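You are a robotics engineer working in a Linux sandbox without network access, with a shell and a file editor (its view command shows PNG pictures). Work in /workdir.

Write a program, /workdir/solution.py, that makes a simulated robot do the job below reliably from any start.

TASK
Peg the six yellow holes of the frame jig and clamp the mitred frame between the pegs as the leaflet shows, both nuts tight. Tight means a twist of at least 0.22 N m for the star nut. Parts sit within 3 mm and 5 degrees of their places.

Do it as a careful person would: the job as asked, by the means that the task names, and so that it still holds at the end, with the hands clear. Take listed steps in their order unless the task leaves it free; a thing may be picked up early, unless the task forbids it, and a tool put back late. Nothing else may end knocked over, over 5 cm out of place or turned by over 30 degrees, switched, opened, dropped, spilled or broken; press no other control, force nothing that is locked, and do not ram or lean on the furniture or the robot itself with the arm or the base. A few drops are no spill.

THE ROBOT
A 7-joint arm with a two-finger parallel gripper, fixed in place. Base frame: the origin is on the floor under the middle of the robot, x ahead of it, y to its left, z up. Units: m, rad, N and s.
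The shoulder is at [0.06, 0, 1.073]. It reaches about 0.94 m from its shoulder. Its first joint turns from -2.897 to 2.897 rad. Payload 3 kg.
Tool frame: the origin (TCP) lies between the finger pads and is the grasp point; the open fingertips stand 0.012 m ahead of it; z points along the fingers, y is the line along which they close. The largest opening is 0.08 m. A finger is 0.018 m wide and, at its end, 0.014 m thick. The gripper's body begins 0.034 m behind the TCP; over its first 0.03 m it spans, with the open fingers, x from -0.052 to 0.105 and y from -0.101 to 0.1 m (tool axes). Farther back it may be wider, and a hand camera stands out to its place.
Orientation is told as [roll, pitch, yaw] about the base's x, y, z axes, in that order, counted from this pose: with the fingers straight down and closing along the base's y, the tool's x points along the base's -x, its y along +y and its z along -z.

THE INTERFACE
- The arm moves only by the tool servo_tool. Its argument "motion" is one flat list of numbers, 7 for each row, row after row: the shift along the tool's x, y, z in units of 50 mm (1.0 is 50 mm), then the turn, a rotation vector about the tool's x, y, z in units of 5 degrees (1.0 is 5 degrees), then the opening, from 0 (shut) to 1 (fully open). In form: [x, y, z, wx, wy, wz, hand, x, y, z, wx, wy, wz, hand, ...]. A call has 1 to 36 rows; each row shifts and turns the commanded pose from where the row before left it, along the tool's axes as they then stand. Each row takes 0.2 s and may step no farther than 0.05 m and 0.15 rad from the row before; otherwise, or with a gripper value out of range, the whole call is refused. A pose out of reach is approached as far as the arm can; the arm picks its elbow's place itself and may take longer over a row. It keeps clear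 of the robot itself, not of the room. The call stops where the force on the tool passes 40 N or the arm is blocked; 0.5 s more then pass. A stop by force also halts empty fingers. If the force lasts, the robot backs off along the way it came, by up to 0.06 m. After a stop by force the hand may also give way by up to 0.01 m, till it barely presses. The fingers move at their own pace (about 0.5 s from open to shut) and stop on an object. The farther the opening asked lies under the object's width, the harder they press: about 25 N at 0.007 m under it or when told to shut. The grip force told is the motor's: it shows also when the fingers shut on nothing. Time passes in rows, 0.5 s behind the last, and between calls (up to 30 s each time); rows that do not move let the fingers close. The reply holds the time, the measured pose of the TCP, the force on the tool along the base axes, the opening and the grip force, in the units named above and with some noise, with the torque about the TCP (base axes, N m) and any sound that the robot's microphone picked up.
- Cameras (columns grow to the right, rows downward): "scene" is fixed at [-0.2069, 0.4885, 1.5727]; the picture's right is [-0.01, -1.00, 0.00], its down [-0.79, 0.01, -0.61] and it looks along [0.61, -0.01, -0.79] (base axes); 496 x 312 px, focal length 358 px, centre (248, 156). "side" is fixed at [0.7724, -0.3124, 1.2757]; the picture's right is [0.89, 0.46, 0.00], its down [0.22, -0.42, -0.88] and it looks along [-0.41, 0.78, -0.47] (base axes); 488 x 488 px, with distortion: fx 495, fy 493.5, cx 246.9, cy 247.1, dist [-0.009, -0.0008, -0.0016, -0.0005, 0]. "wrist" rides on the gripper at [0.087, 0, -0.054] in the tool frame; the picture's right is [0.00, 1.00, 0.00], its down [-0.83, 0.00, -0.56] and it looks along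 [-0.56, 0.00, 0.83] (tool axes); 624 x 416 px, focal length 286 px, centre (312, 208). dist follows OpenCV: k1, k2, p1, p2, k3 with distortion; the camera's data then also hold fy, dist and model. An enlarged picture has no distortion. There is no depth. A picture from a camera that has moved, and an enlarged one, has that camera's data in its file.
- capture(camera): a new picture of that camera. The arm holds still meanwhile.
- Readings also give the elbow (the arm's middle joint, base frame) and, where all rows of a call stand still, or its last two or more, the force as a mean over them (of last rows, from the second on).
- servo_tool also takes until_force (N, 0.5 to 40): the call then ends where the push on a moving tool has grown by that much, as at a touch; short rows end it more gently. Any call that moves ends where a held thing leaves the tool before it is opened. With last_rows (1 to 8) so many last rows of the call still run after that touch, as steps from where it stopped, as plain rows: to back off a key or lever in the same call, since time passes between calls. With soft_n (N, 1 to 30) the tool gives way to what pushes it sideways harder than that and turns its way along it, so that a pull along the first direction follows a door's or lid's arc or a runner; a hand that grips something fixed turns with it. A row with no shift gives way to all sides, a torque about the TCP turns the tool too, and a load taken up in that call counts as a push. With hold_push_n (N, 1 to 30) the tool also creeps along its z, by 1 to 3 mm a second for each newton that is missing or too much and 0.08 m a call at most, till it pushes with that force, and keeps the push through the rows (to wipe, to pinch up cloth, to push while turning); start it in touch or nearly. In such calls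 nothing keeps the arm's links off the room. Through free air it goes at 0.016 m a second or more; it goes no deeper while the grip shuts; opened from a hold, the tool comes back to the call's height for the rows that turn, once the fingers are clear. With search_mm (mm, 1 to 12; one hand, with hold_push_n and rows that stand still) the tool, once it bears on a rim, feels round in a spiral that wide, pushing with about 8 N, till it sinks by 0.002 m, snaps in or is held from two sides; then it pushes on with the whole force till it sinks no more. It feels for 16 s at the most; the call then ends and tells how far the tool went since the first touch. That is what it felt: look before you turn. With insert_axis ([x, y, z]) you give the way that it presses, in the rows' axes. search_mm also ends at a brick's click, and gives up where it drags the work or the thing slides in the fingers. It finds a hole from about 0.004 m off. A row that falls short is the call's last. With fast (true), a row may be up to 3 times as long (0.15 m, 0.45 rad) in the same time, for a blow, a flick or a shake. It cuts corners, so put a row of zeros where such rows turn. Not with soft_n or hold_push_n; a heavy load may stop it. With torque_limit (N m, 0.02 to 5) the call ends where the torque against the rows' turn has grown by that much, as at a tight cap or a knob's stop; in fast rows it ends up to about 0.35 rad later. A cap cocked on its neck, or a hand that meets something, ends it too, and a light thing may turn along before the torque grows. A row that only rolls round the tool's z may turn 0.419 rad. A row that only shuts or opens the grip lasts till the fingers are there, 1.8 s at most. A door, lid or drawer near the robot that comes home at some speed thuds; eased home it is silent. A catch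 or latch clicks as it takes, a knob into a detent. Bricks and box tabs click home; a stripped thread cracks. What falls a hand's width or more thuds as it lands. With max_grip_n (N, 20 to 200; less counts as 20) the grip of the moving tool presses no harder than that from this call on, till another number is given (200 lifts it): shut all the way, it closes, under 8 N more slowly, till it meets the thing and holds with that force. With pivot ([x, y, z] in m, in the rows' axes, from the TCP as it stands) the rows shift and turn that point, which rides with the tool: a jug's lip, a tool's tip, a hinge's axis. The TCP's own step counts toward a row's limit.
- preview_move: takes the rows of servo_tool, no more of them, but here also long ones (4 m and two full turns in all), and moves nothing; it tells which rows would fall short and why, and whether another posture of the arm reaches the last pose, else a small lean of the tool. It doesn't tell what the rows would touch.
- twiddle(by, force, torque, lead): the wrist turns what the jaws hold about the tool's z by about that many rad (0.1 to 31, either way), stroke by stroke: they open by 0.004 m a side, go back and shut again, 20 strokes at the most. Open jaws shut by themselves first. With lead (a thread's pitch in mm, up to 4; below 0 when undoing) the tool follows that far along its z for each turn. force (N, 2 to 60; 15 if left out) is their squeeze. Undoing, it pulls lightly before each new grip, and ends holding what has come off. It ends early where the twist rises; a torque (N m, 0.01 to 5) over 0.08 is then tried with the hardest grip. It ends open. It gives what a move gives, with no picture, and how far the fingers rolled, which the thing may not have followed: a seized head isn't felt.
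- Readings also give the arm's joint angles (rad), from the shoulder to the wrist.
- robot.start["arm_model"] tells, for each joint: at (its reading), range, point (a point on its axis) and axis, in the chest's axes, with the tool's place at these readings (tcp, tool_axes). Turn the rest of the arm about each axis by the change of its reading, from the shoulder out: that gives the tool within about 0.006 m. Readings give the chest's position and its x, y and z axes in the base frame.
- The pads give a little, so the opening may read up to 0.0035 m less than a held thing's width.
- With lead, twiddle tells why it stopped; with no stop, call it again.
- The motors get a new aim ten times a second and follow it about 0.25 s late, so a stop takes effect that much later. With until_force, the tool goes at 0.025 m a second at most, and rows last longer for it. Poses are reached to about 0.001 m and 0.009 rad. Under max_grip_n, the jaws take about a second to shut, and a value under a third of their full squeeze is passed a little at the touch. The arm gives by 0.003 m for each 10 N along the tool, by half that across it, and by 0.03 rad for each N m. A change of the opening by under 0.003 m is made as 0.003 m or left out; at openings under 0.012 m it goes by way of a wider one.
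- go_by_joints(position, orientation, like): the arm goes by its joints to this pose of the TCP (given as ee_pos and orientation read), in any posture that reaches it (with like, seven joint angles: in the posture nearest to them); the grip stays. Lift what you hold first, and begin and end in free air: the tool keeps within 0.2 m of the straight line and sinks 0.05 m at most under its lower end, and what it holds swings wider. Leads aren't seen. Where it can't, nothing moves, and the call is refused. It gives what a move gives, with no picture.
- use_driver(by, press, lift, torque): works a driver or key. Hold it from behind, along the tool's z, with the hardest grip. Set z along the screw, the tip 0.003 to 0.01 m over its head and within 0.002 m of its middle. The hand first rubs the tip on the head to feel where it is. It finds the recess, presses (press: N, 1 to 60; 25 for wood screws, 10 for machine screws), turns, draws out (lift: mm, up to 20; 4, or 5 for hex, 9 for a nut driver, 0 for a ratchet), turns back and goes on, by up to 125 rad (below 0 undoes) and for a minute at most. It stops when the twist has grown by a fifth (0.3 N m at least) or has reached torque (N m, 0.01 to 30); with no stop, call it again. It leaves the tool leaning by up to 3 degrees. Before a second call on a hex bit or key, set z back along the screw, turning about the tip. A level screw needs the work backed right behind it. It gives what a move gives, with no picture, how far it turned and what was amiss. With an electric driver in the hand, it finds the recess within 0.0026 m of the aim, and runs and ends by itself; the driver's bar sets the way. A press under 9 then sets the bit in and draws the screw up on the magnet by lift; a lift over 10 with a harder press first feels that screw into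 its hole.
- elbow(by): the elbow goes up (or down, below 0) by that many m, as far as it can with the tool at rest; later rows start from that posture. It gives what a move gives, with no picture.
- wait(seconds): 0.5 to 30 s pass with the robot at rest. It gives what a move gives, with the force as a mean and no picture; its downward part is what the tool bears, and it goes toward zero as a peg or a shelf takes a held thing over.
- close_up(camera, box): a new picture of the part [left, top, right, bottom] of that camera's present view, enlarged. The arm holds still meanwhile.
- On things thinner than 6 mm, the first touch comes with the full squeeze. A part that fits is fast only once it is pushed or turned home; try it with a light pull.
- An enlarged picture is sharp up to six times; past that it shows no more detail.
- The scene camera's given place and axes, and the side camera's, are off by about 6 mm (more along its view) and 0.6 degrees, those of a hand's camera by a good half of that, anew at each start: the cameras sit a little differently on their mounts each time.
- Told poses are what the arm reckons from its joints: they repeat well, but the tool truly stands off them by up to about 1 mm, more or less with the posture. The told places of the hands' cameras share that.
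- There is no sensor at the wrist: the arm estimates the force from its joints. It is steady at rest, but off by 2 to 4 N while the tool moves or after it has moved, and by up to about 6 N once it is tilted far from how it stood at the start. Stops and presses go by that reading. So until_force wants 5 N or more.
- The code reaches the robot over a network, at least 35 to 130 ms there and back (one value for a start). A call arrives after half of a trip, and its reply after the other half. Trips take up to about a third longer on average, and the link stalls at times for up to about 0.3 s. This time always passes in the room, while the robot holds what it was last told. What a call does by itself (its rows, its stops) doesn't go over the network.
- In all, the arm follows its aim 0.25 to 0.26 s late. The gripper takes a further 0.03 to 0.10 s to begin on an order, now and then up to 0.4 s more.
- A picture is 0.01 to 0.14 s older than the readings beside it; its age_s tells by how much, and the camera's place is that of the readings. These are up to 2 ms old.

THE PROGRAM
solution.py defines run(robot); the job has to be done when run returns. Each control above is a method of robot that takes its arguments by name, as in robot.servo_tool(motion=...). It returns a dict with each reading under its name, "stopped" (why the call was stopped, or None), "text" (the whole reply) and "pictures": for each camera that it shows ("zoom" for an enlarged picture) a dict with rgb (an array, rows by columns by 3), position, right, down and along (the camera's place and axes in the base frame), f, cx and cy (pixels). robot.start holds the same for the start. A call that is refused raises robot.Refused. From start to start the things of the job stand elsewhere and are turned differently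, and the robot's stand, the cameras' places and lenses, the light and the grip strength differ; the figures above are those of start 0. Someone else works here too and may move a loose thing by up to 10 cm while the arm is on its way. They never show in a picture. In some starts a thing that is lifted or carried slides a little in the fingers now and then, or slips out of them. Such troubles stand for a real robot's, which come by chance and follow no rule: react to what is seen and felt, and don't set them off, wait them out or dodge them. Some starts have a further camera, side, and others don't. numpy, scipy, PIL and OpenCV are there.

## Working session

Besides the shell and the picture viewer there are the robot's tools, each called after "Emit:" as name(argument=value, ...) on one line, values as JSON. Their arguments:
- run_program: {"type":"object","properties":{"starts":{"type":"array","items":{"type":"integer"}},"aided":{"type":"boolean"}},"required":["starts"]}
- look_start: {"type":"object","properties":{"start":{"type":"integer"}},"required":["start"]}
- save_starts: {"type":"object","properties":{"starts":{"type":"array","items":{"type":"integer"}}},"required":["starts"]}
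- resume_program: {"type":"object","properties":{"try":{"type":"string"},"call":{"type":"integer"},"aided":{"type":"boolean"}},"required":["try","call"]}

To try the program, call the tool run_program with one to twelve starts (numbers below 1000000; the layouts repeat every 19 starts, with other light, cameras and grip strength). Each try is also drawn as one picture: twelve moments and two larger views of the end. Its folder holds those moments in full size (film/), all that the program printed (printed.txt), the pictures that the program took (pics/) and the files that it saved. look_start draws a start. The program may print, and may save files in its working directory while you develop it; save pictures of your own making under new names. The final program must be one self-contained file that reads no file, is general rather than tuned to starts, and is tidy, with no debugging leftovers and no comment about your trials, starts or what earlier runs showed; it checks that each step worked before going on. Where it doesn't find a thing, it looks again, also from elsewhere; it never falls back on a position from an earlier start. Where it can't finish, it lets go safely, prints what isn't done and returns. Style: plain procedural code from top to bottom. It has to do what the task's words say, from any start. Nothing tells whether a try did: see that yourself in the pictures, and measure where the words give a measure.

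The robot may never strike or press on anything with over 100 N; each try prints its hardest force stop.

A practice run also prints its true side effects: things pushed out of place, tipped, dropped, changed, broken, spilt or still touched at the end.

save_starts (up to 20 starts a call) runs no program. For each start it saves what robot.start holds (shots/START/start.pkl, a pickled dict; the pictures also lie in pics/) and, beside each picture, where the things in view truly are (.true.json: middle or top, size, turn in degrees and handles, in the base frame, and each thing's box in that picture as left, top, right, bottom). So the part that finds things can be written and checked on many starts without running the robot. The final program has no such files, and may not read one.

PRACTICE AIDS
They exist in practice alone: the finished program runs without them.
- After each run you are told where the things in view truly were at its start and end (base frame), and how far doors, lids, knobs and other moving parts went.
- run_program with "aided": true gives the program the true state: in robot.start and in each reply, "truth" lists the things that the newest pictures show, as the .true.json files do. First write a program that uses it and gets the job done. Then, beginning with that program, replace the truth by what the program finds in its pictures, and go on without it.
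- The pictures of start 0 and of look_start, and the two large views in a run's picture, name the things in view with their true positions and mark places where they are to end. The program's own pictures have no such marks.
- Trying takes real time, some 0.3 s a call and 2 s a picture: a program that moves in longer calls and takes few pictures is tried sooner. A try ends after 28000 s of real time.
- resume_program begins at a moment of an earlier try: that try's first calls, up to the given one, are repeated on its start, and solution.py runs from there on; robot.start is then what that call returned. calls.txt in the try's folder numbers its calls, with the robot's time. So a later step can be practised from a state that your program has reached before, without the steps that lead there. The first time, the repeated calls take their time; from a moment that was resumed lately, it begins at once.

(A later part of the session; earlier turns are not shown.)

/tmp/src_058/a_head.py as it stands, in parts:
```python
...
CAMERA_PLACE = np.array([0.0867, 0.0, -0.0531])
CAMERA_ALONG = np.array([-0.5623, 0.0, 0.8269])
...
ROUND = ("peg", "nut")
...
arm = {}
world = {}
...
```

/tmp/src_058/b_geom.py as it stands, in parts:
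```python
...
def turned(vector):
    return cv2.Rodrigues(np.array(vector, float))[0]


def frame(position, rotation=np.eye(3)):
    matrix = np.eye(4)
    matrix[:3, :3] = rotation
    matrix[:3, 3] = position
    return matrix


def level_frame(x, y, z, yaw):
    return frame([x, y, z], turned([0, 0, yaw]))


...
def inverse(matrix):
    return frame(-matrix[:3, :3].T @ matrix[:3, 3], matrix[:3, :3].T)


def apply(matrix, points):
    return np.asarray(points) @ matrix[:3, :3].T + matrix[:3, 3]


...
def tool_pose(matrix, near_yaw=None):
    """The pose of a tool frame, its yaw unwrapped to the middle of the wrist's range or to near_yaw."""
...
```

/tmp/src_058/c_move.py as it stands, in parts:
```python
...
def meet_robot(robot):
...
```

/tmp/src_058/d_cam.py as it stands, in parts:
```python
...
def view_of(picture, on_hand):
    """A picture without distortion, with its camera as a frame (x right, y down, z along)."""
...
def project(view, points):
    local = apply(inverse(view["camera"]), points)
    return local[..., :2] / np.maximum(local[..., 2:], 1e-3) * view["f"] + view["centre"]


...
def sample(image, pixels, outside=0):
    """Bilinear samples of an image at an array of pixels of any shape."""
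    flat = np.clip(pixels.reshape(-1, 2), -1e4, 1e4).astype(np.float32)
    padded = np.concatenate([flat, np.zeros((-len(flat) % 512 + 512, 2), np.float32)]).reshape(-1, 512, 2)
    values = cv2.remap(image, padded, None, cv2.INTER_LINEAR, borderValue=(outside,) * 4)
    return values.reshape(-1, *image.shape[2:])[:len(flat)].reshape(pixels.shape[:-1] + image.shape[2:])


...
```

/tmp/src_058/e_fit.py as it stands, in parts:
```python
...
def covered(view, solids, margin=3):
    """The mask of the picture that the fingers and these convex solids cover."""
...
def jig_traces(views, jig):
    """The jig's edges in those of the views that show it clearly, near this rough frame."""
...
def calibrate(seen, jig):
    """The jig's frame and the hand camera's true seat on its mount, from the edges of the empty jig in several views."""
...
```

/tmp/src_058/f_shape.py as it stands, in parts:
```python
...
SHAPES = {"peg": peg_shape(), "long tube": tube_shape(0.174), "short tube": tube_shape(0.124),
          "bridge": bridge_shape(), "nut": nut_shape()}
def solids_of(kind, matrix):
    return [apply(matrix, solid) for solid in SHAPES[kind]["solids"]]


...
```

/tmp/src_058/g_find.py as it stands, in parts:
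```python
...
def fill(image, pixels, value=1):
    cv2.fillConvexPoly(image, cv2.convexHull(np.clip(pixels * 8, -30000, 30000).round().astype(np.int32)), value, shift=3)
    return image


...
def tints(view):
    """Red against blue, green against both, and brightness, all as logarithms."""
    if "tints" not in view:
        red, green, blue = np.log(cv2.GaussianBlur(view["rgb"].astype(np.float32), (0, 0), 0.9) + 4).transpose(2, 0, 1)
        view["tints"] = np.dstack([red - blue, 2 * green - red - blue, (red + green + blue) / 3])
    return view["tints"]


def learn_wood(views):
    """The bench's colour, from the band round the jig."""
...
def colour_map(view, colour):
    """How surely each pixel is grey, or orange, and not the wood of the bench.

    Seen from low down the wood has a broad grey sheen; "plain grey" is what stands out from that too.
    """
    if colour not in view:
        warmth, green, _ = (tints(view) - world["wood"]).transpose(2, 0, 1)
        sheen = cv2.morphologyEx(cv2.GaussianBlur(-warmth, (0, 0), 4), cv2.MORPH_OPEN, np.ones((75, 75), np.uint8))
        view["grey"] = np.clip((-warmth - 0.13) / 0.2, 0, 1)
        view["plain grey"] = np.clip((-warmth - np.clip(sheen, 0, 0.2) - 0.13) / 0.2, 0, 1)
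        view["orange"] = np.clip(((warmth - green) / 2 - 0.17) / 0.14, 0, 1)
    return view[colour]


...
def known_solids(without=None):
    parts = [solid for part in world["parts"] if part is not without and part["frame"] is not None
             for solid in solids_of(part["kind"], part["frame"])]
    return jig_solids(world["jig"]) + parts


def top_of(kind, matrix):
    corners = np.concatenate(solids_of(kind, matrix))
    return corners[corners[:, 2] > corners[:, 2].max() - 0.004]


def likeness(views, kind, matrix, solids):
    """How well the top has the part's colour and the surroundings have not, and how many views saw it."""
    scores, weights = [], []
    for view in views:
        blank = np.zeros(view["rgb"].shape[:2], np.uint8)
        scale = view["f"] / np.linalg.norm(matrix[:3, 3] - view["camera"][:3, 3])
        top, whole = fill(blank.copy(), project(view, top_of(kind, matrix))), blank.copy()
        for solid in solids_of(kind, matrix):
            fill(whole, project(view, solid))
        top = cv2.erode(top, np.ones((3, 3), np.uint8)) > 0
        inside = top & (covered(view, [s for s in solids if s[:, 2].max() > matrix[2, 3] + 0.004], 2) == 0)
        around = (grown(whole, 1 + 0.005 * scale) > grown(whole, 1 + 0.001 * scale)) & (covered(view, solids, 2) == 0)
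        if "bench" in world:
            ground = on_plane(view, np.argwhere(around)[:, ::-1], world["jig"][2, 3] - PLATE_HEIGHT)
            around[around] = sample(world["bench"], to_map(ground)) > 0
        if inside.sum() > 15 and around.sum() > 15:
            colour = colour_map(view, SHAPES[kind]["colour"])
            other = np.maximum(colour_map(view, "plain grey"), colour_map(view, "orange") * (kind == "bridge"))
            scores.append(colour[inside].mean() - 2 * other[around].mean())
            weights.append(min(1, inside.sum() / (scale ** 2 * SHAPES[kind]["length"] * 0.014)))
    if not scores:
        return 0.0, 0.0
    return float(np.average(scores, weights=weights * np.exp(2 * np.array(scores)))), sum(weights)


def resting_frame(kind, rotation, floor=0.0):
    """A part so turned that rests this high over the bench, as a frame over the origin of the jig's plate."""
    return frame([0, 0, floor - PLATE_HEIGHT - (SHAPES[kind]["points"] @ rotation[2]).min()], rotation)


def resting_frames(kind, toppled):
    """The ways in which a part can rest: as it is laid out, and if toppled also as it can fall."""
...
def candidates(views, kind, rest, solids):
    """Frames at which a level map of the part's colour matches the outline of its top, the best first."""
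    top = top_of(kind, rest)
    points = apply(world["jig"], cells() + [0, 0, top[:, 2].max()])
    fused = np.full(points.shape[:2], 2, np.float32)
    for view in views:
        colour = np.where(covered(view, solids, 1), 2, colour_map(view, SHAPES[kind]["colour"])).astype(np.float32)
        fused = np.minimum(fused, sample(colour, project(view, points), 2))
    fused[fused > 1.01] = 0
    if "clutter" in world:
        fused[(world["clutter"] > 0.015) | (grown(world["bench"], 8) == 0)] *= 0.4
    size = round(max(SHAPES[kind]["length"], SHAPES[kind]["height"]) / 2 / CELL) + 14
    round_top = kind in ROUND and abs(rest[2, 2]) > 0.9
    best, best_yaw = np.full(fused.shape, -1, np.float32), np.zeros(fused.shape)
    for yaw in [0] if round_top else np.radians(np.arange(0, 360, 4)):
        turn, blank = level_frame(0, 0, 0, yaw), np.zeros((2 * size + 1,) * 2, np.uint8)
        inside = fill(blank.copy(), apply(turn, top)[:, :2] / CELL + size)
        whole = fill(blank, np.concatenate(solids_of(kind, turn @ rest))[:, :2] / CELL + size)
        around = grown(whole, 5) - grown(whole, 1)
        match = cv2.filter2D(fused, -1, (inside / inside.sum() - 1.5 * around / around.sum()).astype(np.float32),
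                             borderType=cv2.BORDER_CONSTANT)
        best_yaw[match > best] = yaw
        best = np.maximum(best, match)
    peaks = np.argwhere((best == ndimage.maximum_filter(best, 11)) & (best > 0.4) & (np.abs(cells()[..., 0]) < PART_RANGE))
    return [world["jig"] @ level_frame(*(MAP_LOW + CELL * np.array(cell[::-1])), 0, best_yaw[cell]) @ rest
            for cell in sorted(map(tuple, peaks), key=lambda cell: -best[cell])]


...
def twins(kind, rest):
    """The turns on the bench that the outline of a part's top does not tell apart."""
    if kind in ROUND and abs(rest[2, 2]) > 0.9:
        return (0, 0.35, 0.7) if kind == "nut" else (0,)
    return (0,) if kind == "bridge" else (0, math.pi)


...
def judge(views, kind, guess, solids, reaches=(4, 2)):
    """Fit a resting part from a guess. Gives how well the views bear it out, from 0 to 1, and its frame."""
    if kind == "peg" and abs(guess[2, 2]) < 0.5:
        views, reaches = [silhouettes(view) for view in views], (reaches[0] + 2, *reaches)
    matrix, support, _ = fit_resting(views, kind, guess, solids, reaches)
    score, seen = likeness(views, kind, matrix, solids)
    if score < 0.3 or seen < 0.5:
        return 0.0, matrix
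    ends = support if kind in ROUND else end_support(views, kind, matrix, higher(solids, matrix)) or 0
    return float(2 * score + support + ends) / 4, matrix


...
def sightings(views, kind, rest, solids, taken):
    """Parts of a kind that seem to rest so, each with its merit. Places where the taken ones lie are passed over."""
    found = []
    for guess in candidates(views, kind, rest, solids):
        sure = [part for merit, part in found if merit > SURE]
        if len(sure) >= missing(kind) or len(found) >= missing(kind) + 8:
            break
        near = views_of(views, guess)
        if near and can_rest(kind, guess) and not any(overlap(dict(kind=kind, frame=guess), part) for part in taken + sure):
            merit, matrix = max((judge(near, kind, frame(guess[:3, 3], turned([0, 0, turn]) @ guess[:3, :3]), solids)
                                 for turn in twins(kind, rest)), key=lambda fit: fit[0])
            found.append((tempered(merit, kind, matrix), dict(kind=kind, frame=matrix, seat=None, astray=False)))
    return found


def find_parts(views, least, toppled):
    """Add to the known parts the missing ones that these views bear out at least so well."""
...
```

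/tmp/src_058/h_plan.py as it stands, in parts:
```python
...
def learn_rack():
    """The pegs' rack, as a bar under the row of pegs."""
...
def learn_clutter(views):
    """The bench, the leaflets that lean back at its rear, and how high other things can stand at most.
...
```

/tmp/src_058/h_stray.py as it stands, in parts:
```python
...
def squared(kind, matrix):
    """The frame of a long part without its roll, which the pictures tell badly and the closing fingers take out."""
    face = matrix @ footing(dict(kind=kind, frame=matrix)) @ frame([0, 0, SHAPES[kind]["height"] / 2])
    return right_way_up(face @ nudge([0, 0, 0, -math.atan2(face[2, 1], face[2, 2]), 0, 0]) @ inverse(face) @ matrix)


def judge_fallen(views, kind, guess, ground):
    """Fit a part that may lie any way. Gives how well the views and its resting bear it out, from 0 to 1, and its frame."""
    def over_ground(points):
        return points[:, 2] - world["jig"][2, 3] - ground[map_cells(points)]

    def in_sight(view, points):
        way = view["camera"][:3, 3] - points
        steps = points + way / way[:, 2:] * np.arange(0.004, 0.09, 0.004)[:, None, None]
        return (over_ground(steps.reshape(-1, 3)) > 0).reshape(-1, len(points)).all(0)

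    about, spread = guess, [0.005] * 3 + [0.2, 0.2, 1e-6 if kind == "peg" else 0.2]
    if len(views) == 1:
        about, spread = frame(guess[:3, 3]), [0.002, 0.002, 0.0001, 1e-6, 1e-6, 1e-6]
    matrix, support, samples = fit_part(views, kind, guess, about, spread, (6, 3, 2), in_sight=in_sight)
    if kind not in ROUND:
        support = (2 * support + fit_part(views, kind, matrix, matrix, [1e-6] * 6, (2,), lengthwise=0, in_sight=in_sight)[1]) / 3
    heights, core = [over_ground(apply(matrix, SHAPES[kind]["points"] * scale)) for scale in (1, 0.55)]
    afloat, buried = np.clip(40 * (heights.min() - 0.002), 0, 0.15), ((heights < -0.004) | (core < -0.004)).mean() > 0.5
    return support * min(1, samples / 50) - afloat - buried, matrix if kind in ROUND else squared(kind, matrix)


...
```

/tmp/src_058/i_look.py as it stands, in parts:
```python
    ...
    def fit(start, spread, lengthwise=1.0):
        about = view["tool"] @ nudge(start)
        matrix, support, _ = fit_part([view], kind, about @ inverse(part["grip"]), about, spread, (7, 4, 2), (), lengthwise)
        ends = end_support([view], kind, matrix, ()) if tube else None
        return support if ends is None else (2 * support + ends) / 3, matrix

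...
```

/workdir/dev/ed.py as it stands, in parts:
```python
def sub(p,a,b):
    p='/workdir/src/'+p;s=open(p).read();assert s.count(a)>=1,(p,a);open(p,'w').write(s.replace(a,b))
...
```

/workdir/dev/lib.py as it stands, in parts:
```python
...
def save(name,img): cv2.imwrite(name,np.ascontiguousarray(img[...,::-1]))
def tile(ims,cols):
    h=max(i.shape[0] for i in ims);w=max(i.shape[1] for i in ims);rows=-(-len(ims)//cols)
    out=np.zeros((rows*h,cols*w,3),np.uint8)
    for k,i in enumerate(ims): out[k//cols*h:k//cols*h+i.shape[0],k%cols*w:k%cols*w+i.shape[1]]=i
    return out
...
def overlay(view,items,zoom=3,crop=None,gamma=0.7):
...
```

View /tmp/a.png

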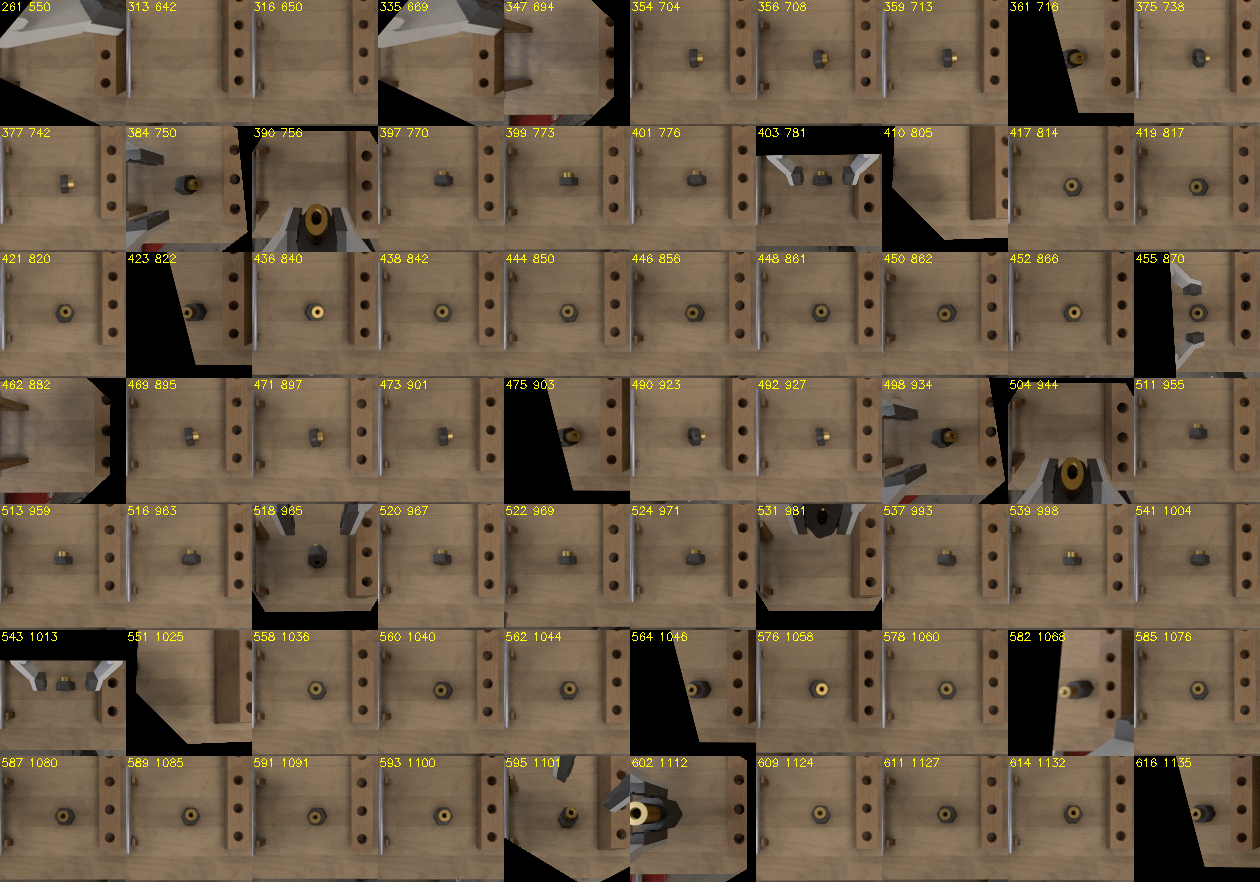

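```bash
cd /workdir && cat > dev/offline.py <<'EOF'
exec(open('/workdir/dev/lib.py').read())
import re
def pic_view(run,n,opening=0.08):
    f=f'/workdir/runs/{run}/pics/{n:03d}_wrist'
    c=json.load(open(f+'.json'));c['rgb']=cv2.imread(f+'.png')[...,::-1]
    R=Rotation.from_matrix(np.array([c[k] for k in ('right','down','along')]).T).as_matrix()
    own=np.array([[0,1,0],[-CAMERA_ALONG[2],0,CAMERA_ALONG[0]],CAMERA_ALONG]).T
    tool=frame(c['position'],R)@inverse(frame(CAMERA_PLACE,own))
    arm['pose']=tool_pose(tool);arm['opening']=opening
    return view_of(c,True)
def numbers(run): return sorted(int(re.findall(r'(\d+)_wrist',f)[0]) for f in glob.glob(f'/workdir/runs/{run}/pics/*_wrist.json'))
def offline(run):
    meet_robot(type('R',(),dict(start=pickle.load(open('/workdir/shots/0/start.pkl','rb')))))
    ns=numbers(run);views=[pic_view(run,n) for n in ns[1:11]]
    jig=max(map(jig_from_rings,views),key=lambda s:s[1])[0]
    jig,arm['mount']=calibrate(jig_traces(views,jig),jig)
    for v in views: v['camera']=v['told']@arm['mount']
    world.update(jig=jig,parts=[]);learn_wood(views);find_parts(views,0.8,False);learn_rack();learn_clutter(views)
EOF
cat > /tmp/t21.py <<'EOF'
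exec(open('/workdir/dev/offline.py').read())
run='058_start1005';offline(run);world['parts']=[]
rows=[]
for ns in [(354,356,359),(397,399,401),(417,419,421),(469,471,473),(511,513,516),(537,539,541),(609,611,614)]:
    views=[pic_view(run,n) for n in ns];res=[]
    for k,rest in enumerate(resting_frames('nut',True)):
        for g in candidates(views,'nut',rest,known_solids()):
            if np.linalg.norm(g[:2,3]-[0.225,0.535])<0.05:
                for t in twins('nut',rest):
                    m,M=judge(views,'nut',frame(g[:3,3],turned([0,0,t])@g[:3,:3]),known_solids());res.append((m,k,M))
                break
    res.sort(key=lambda e:-e[0])
    print(ns,[(round(m,2),k,(world['jig'][:3,:3].T@M[:3,2]).round(1).tolist()) for m,k,M in res[:4]])
    M=res[0][2]
    rows.append(np.vstack([overlay(v,[('nut',M)],3,(*project(v,M[:3,3]),30)) for v in views]))
save('/tmp/a.png',np.hstack(rows))
EOF
python /tmp/t21.py
```

```text
(354, 356, 359) [(0.84, 1, [1.0, 0.1, -0.0]), (0.66, 3, [0.0, -0.0, -1.0]), (0.62, 3, [0.0, -0.0, -1.0]), (0.6, 3, [-0.0, -0.0, -1.0])]
(397, 399, 401) [(0.85, 1, [-0.0, 1.0, 0.0]), (0.6, 3, [0.0, -0.0, -1.0]), (0.59, 3, [-0.0, 0.0, -1.0]), (0.57, 3, [0.0, 0.0, -1.0])]
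(417, 419, 421) []Traceback (most recent call last):
  File "/tmp/t21.py", line 14, in <module>
    M=res[0][2]
      ~~~^^^
IndexError: list index out of range
```

View /tmp/a.png

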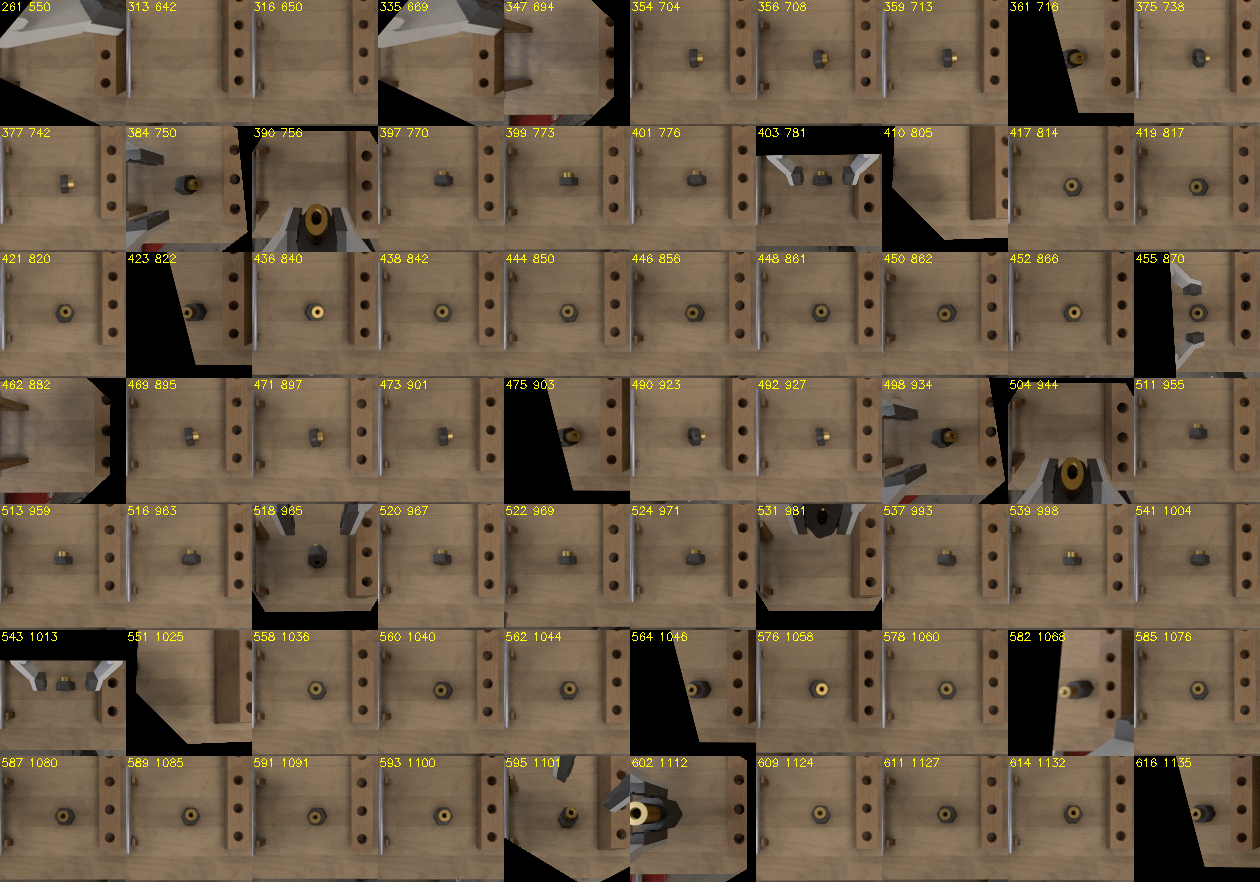

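```bash
cd /workdir && cat > /tmp/t22.py <<'EOF'
exec(open('/workdir/dev/offline.py').read())
run='058_start1005';offline(run);world['parts']=[]
ns=[n for n in numbers(run) if 614<=n<=665];print(ns)
ims=[]
for n in ns[:18]:
    v=pic_view(run,n);im=cv2.resize((255*(v['rgb']/255)**.75).astype(np.uint8),(210,140),interpolation=cv2.INTER_AREA)
    cv2.putText(im,str(n),(2,12),0,0.45,(255,255,0));ims.append(im)
a=tile(ims,6);ims=[]
for n in (354,359,397,417,436,469,513,384,609):
    v=pic_view(run,n);u=project(v,np.array([0.229,0.532,0.752])).round().astype(int);s=np.s_[max(0,u[1]-35):u[1]+35,u[0]-35:u[0]+35]
    t=tints(v)-world['wood'];g=np.clip((t[...,1]-0.12)/0.15,0,1)
    ims.append(np.vstack([cv2.resize(x,(140,140)) for x in (v['rgb'][s],(np.dstack([g,g,colour_map(v,'grey')])[s]*255).astype(np.uint8))]))
save('/tmp/a.png',np.vstack([a,np.hstack(ims)]))
EOF
python /tmp/t22.py
```

```text
[614, 616, 618, 620, 623, 625, 627, 629, 631, 633, 635, 637, 639, 641, 643, 645, 648, 655, 662, 664]
```

View /tmp/a.png

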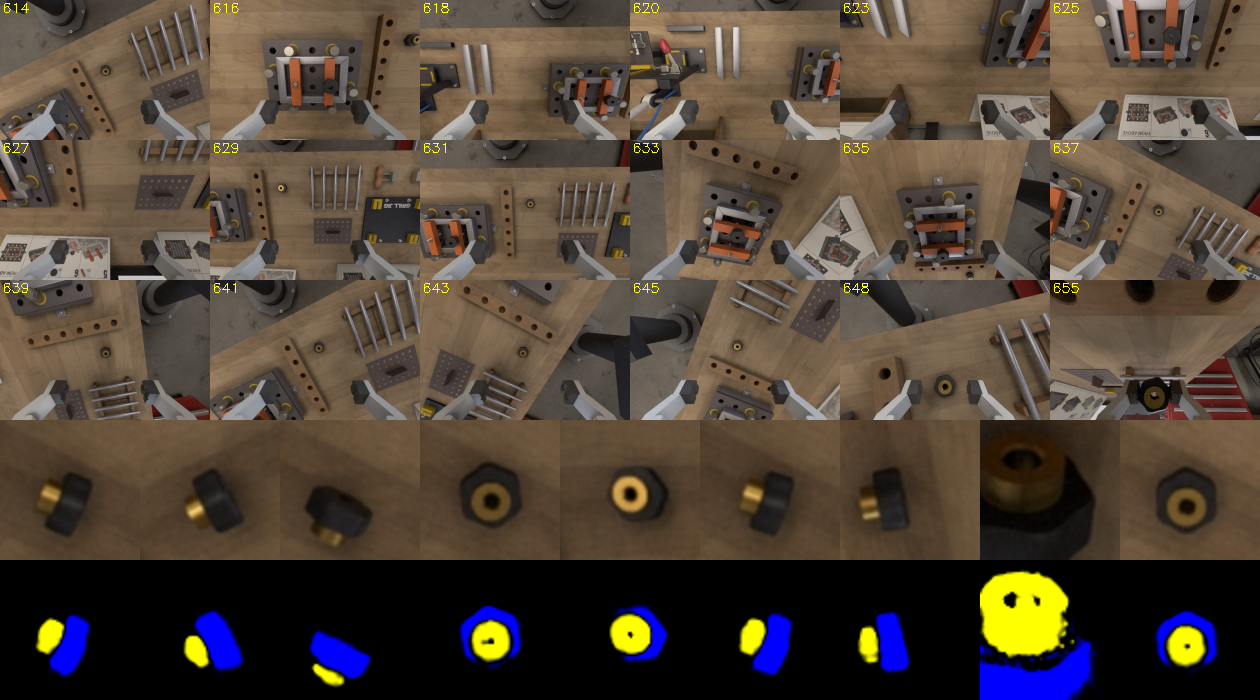

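```bash
cd /workdir && cat > /tmp/e1.py <<'EOF'
exec(open('dev/ed.py').read())
sub('g_find.py','''    """How surely each pixel is grey, or orange, and not the wood of the bench.''','''    """How surely each pixel is grey, orange or brass, and not the wood of the bench.''')
sub('g_find.py','''        view["orange"] = np.clip(((warmth - green) / 2 - 0.17) / 0.14, 0, 1)
''','''        view["orange"] = np.clip(((warmth - green) / 2 - 0.17) / 0.14, 0, 1)
        view["brass"] = np.clip((green - 0.12) / 0.15, 0, 1) * (1 - view["grey"])
''')
sub('g_find.py','''def likeness(views''','''def top_colour(kind, matrix):
    return "brass" if kind == "nut" and matrix[2, 2] < -0.9 else SHAPES[kind]["colour"]


def likeness(views''')
sub('g_find.py','''            colour = colour_map(view, SHAPES[kind]["colour"])
''','''            colour = colour_map(view, top_colour(kind, matrix))
''')
sub('g_find.py','''colour_map(view, SHAPES[kind]["colour"])).astype''','''colour_map(view, top_colour(kind, rest))).astype''')
sub('g_find.py','''def resting_frame(kind''','''def wrong_way_round(views, kind, matrix):
    """The share of a nut on which the views show brass where its head should be, or none where its hub should."""
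    shares = []
    for view in views if kind == "nut" else ():
        head, hub = [fill(np.zeros(view["rgb"].shape[:2], np.uint8), project(view, solid)) > 0 for solid in solids_of(kind, matrix)]
        if apply(inverse(matrix), view["camera"][:3, 3])[2] > 0:
            hub &= ~head
        seen = (head | hub) & (covered(view, []) == 0)
        if seen.any():
            shares.append(np.abs(colour_map(view, "brass") - hub)[seen].mean())
    return max(0, np.mean(shares or 0) - 0.1)


def resting_frame(kind''')
sub('g_find.py','''    return float(2 * score + support + ends) / 4, matrix''','''    return float(2 * score + support + ends) / 4 - wrong_way_round(views, kind, matrix), matrix''')
sub('g_find.py','''            merit, matrix = max((judge(near, kind, frame(guess[:3, 3], turned([0, 0, turn]) @ guess[:3, :3]), solids)
                                 for turn in twins(kind, rest)), key=lambda fit: fit[0])
''','''            top = frame(top_of(kind, guess).mean(0))
            merit, matrix = max((judge(near, kind, top @ level_frame(0, 0, 0, turn) @ inverse(top) @ guess, solids)
                                 for turn in twins(kind, rest)), key=lambda fit: fit[0])
''')
sub('h_stray.py','''    return support * min(1, samples / 50) - afloat - buried, matrix if kind in ROUND else squared(kind, matrix)''',
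'''    merit = support * min(1, samples / 50) - afloat - buried - wrong_way_round(views, kind, matrix)
    return merit, matrix if kind in ROUND else squared(kind, matrix)''')
EOF
python /tmp/e1.py && sed -i 's/^    M=res\[0\]\[2\]/    M=res[0][2];print("   wrong",[round(wrong_way_round(views,"nut",r[2]),2) for r in res[:4]])/' /tmp/t21.py && python /tmp/t21.py
```

```text
(354, 356, 359) [(np.float32(0.64), 1, [1.0, 0.1, -0.0]), (np.float32(0.4), 1, [-1.0, -0.1, -0.0]), (0.0, 2, [0.8, 0.1, 0.5]), (0.0, 2, [-0.8, -0.2, 0.5])]
   wrong [np.float32(0.2), np.float32(0.09), np.float32(0.11), 0]
(397, 399, 401) [(np.float32(0.64), 1, [-0.0, 1.0, 0.0]), (np.float32(0.49), 0, [0.0, 0.0, 1.0]), (np.float32(0.47), 0, [0.0, -0.0, 1.0]), (np.float32(0.46), 0, [0.0, 0.0, 1.0])]
   wrong [np.float32(0.21), np.float32(0.01), np.float32(0.01), np.float32(0.0)]
(417, 419, 421) [(np.float32(0.94), 3, [0.0, -0.0, -1.0]), (0.94, 3, [0.0, -0.0, -1.0]), (0.9, 3, [0.0, -0.0, -1.0])]
   wrong [np.float32(0.0), 0, 0]
(469, 471, 473) [(np.float32(0.62), 1, [1.0, 0.1, -0.0]), (np.float32(0.24), 1, [-1.0, -0.1, 0.0]), (0.0, 2, [0.8, 0.2, 0.5]), (0.0, 2, [-0.8, -0.0, 0.5])]
   wrong [np.float32(0.2), np.float32(0.12), np.float32(0.12), np.float32(0.0)]
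(511, 513, 516) [(np.float32(0.67), 1, [-0.0, 1.0, 0.0]), (np.float32(0.49), 1, [0.0, -1.0, 0.0]), (0.0, 2, [-0.0, 0.8, 0.5]), (0.0, 2, [0.1, -0.8, 0.5])]
   wrong [np.float32(0.21), np.float32(0.07), np.float32(0.05), 0]
(537, 539, 541) [(np.float32(0.66), 1, [0.0, 1.0, 0.0]), (np.float32(0.19), 1, [-0.1, -1.0, 0.0]), (0.0, 2, [0.1, -0.8, 0.5]), (0.0, 2, [-0.0, 0.8, 0.5])]
   wrong [np.float32(0.21), np.float32(0.08), 0, np.float32(0.08)]
(609, 611, 614) [(0.97, 3, [0.0, -0.0, -1.0]), (0.97, 3, [0.0, -0.0, -1.0]), (0.95, 3, [0.0, -0.0, -1.0])]
   wrong [0, 0, 0]
```

View /tmp/a.png

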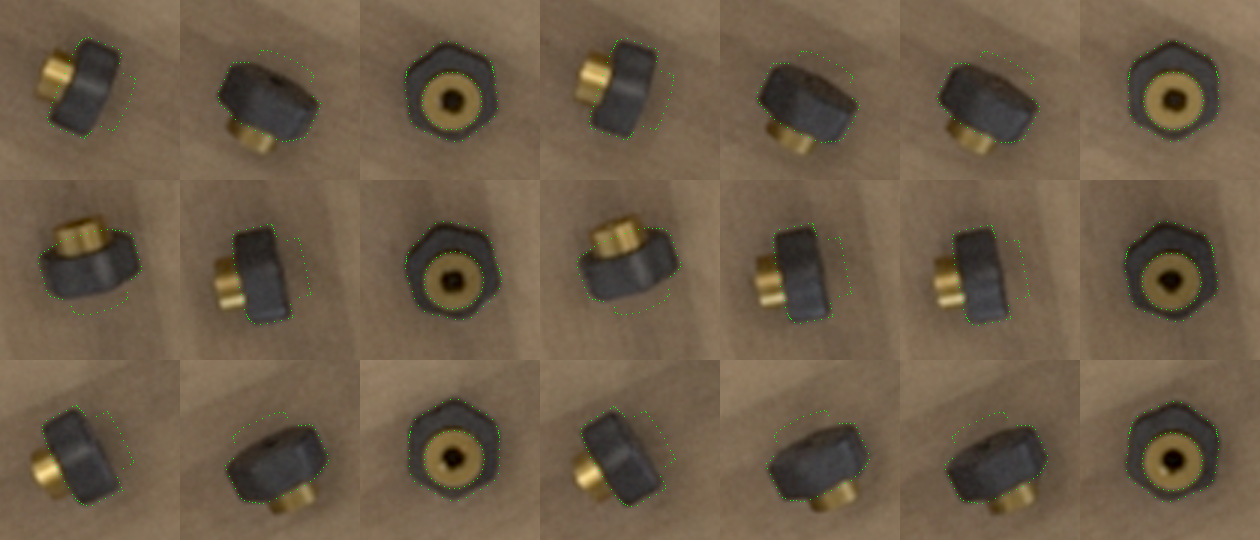

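```bash
cd /workdir && cat > /tmp/t21.py <<'EOF'
exec(open('/workdir/dev/offline.py').read())
run='058_start1005';offline(run);world['parts']=[]
rows=[]
for ns in [(354,356,359),(397,399,401),(417,419,421),(469,471,473),(511,513,516),(537,539,541),(609,611,614)]:
    views=[pic_view(run,n) for n in ns];res=[]
    for k,rest in enumerate(resting_frames('nut',True)):
        res+=[(m,k,p['frame']) for m,p in sightings(views,'nut',rest,known_solids(),[]) if np.linalg.norm(p['frame'][:2,3]-[0.225,0.535])<0.05]
    res.sort(key=lambda e:-e[0])
    print(ns,[(round(float(m),2),k,(world['jig'][:3,:3].T@M[:3,2]).round(1).tolist()) for m,k,M in res[:3]])
    M=res[0][2]
    rows.append(np.vstack([overlay(v,[('nut',M)],3,(*project(v,M[:3,3]),30)) for v in views[:2]]))
    close={354:384,397:403,417:455,469:498,511:518,537:543,609:648}[ns[0]]
    v=pic_view(run,close,0.047);m,N=judge([v],'nut',M,known_solids(),(8,4,2));print('    close',round(float(m),2),((N-M)[:3,3]*1000).round(1))
save('/tmp/a.png',np.hstack(rows))
EOF
python /tmp/t21.py
```

```text
(354, 356, 359) [(0.81, 1, [-1.0, -0.1, -0.0]), (0.0, 2, [0.8, 0.1, 0.5]), (0.0, 2, [-0.8, -0.0, 0.5])]
    close 0.78 [-0.4  1.6  0. ]
(397, 399, 401) [(0.95, 1, [0.0, -1.0, 0.0]), (0.49, 0, [0.0, 0.0, 1.0]), (0.0, 2, [-0.0, 0.8, 0.5])]
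    close 0.88 [ 0.2 -0.3  0.1]
(417, 419, 421) [(0.94, 3, [0.0, -0.0, -1.0])]
    close 0.86 [0.8 0.1 0.2]
(469, 471, 473) [(0.94, 1, [-1.0, -0.1, 0.0]), (0.0, 2, [0.8, 0.2, 0.5]), (0.0, 2, [-0.8, 0.0, 0.5])]
    close 0.78 [ 0.2  0.7 -0. ]
(511, 513, 516) [(0.92, 1, [0.0, -1.0, -0.0]), (0.0, 2, [-0.0, 0.8, 0.5]), (0.0, 2, [0.2, -0.8, 0.5])]
    close 0.71 [ 1.5 -0.5 -0. ]
(537, 539, 541) [(0.93, 1, [0.0, -1.0, -0.0]), (0.0, 2, [0.1, -0.8, 0.5])]
    close 0.9 [ 0.1 -0.4 -0. ]
(609, 611, 614) [(0.97, 3, [0.0, -0.0, -1.0])]
    close 0.85 [-0.3 -0.7  0.2]
```

View /tmp/a.png

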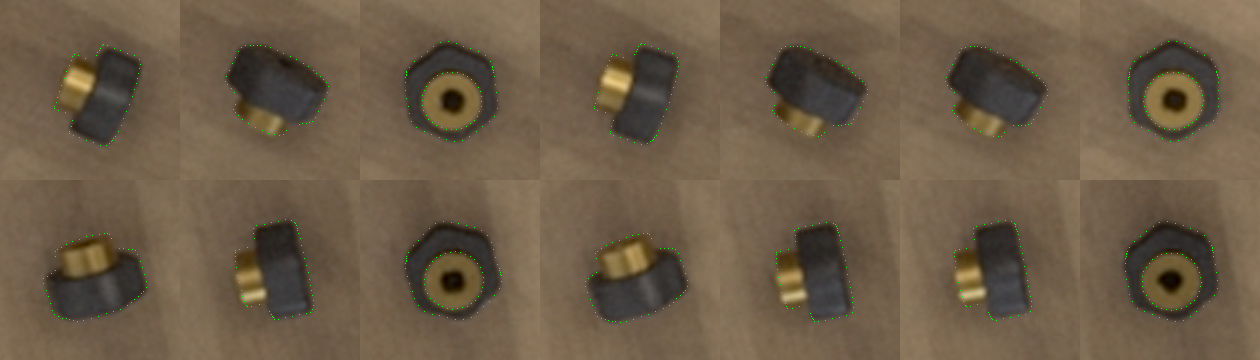

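```bash
cd /workdir && cat > /tmp/t22.py <<'EOF'
exec(open('/workdir/dev/offline.py').read())
run='058_start1005'
ims=[]
for n in (655,662,664,666,462,469):
    im=cv2.imread(f'runs/{run}/pics/{n}_wrist.png')[...,::-1];im=cv2.resize((255*(im/255)**.75).astype(np.uint8),(420,280),interpolation=cv2.INTER_AREA)
    cv2.putText(im,str(n),(2,12),0,0.45,(255,255,0));ims.append(im)
save('/tmp/a.png',tile(ims,3))
EOF
python /tmp/t22.py; sed -n '636,660p' runs/058_start1005/calls.txt | tr '\n' ';'
```

```text
636 1162.2 s capture;637 1164.3 s servo_tool;638 1164.4 s capture;639 1168.0 s servo_tool;640 1168.1 s capture;641 1172.9 s servo_tool;642 1172.9 s capture;643 1178.8 s servo_tool;644 1178.8 s capture;645 1187.9 s servo_tool;646 1187.9 s capture;647 1188.7 s servo_tool;648 1191.3 s servo_tool;649 1192.2 s servo_tool;650 1193.4 s servo_tool;651 1196.8 s servo_tool;652 1196.9 s capture;653 1198.4 s servo_tool;654 1201.0 s servo_tool;655 1202.4 s servo_tool;656 1203.5 s servo_tool;657 1204.8 s elbow;658 1209.8 s servo_tool;659 1209.9 s capture;660 1212.1 s servo_tool;
```

View /tmp/a.png

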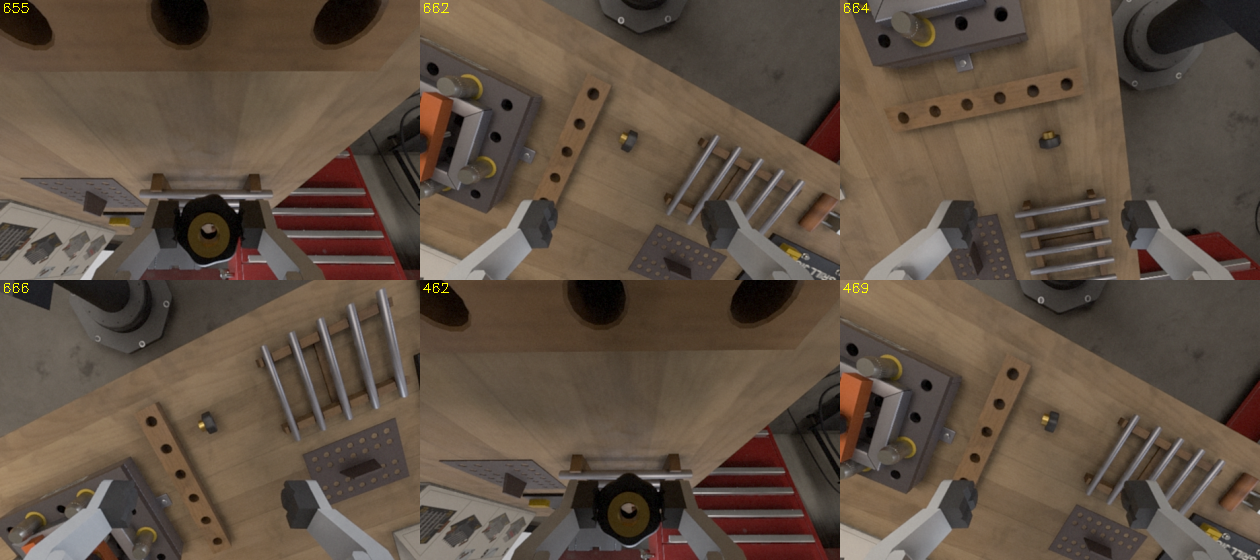

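```bash
cd /workdir && cat > /tmp/t22.py <<'EOF'
exec(open('/workdir/dev/offline.py').read())
run='058_start1005';offline(run);world['parts']=[]
T={int(l.split()[0]):float(l.split()[1]) for l in open(f'runs/{run}/calls.txt')}
ims=[]
for n in [n for n in numbers(run) if 660<=n<=790]:
    v=pic_view(run,n);g=np.dstack(np.meshgrid(np.linspace(-.36,-.18,90),np.linspace(.26,-.22,240),[-0.025]))
    P=apply(world['jig'],g.reshape(240,90,3));u=project(v,P[180,45])
    if not(10<u[0]<614 and 10<u[1]<406): continue
    t=sample(v['rgb'],project(v,P));t=(255*(t/255)**.7).astype(np.uint8);cv2.putText(t,f'{n} {T[n-3]:.0f}',(1,10),0,0.36,(255,255,0));ims.append(t)
save('/tmp/a.png',tile(ims[:28],14))
EOF
python /tmp/t22.py
```

```text
(no output)
```

View /tmp/a.png

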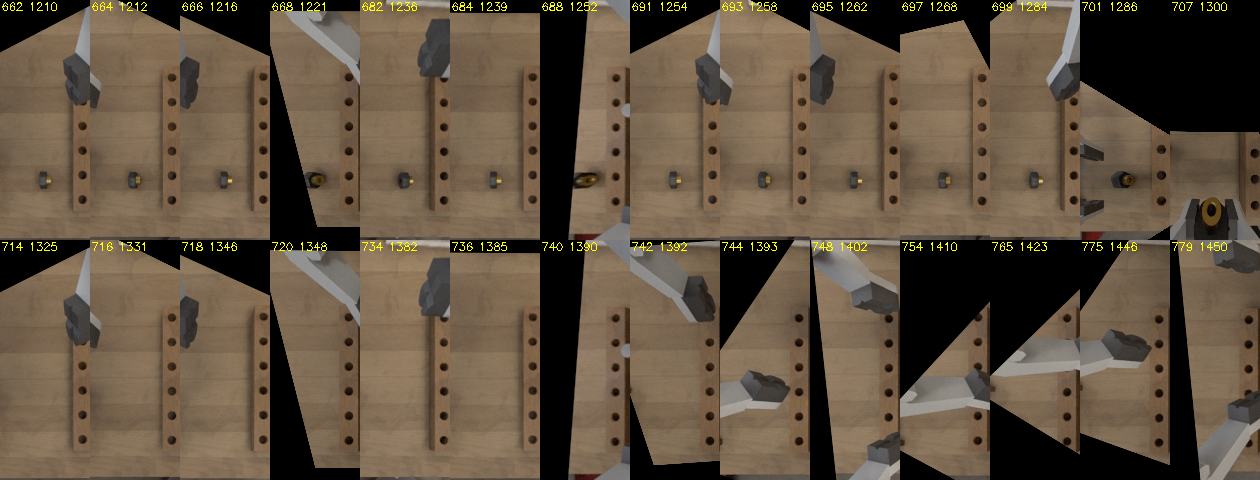

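```bash
cd /workdir && sed -n '697,714p' runs/058_start1005/calls.txt | tr '\n' ';'; echo; sed -n '385,396p' runs/058_start1005/calls.txt | tr '\n' ';'; cat > /tmp/t22.py <<'EOF'
exec(open('/workdir/dev/offline.py').read())
run='058_start1005';offline(run)
for n in (384,390,397,498,504,511,701,707,714):
    v=pic_view(run,n);print(n,(inverse(world['jig'])@v['tool'])[:3,3].round(3),tool_pose(v['tool']).round(2))
ims=[]
for n in (701,707,714):
    im=cv2.imread(f'runs/{run}/pics/{n}_wrist.png')[...,::-1];im=cv2.resize((255*(im/255)**.75).astype(np.uint8),(420,280),interpolation=cv2.INTER_AREA)
    cv2.putText(im,str(n),(2,12),0,0.45,(255,255,0));ims.append(im)
save('/tmp/a.png',tile(ims,3))
EOF
python /tmp/t22.py
```

```text
697 1285.8 s servo_tool;698 1285.9 s capture;699 1289.5 s servo_tool;700 1289.6 s capture;701 1294.4 s servo_tool;702 1294.4 s capture;703 1300.2 s servo_tool;704 1300.3 s capture;705 1314.7 s servo_tool;706 1314.7 s capture;707 1316.9 s servo_tool;708 1317.0 s capture;709 1320.6 s servo_tool;710 1320.6 s capture;711 1325.4 s servo_tool;712 1325.5 s capture;713 1331.3 s servo_tool;714 1331.3 s capture;
385 750.2 s capture;386 752.6 s servo_tool;387 752.7 s capture;388 754.3 s servo_tool;389 754.4 s capture;390 756.0 s servo_tool;391 756.0 s capture;392 759.1 s servo_tool;393 759.1 s capture;394 764.4 s servo_tool;395 764.4 s capture;396 770.2 s servo_tool;384 [-0.275 -0.101  0.026] [ 0.23  0.54  0.81  0.   -0.    2.45]
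390 [-0.275 -0.095  0.026] [ 0.24  0.54  0.81 -0.   -0.01  3.93]
397 [-0.271 -0.109  0.181] [ 0.23  0.53  0.96 -0.    0.35  1.26]
498 [-0.277 -0.102  0.025] [0.23 0.54 0.81 0.   0.   2.51]
504 [-0.275 -0.095  0.025] [ 0.24  0.54  0.81 -0.   -0.    3.92]
511 [-0.271 -0.109  0.182] [ 0.23  0.53  0.96 -0.    0.35  1.26]
701 [-0.271 -0.102  0.026] [0.24 0.53 0.81 0.   0.   2.36]
707 [-0.275 -0.096  0.026] [ 0.24  0.54  0.81  0.   -0.    3.92]
714 [-0.27  -0.109  0.182] [0.23 0.53 0.96 0.01 0.35 1.26]
```

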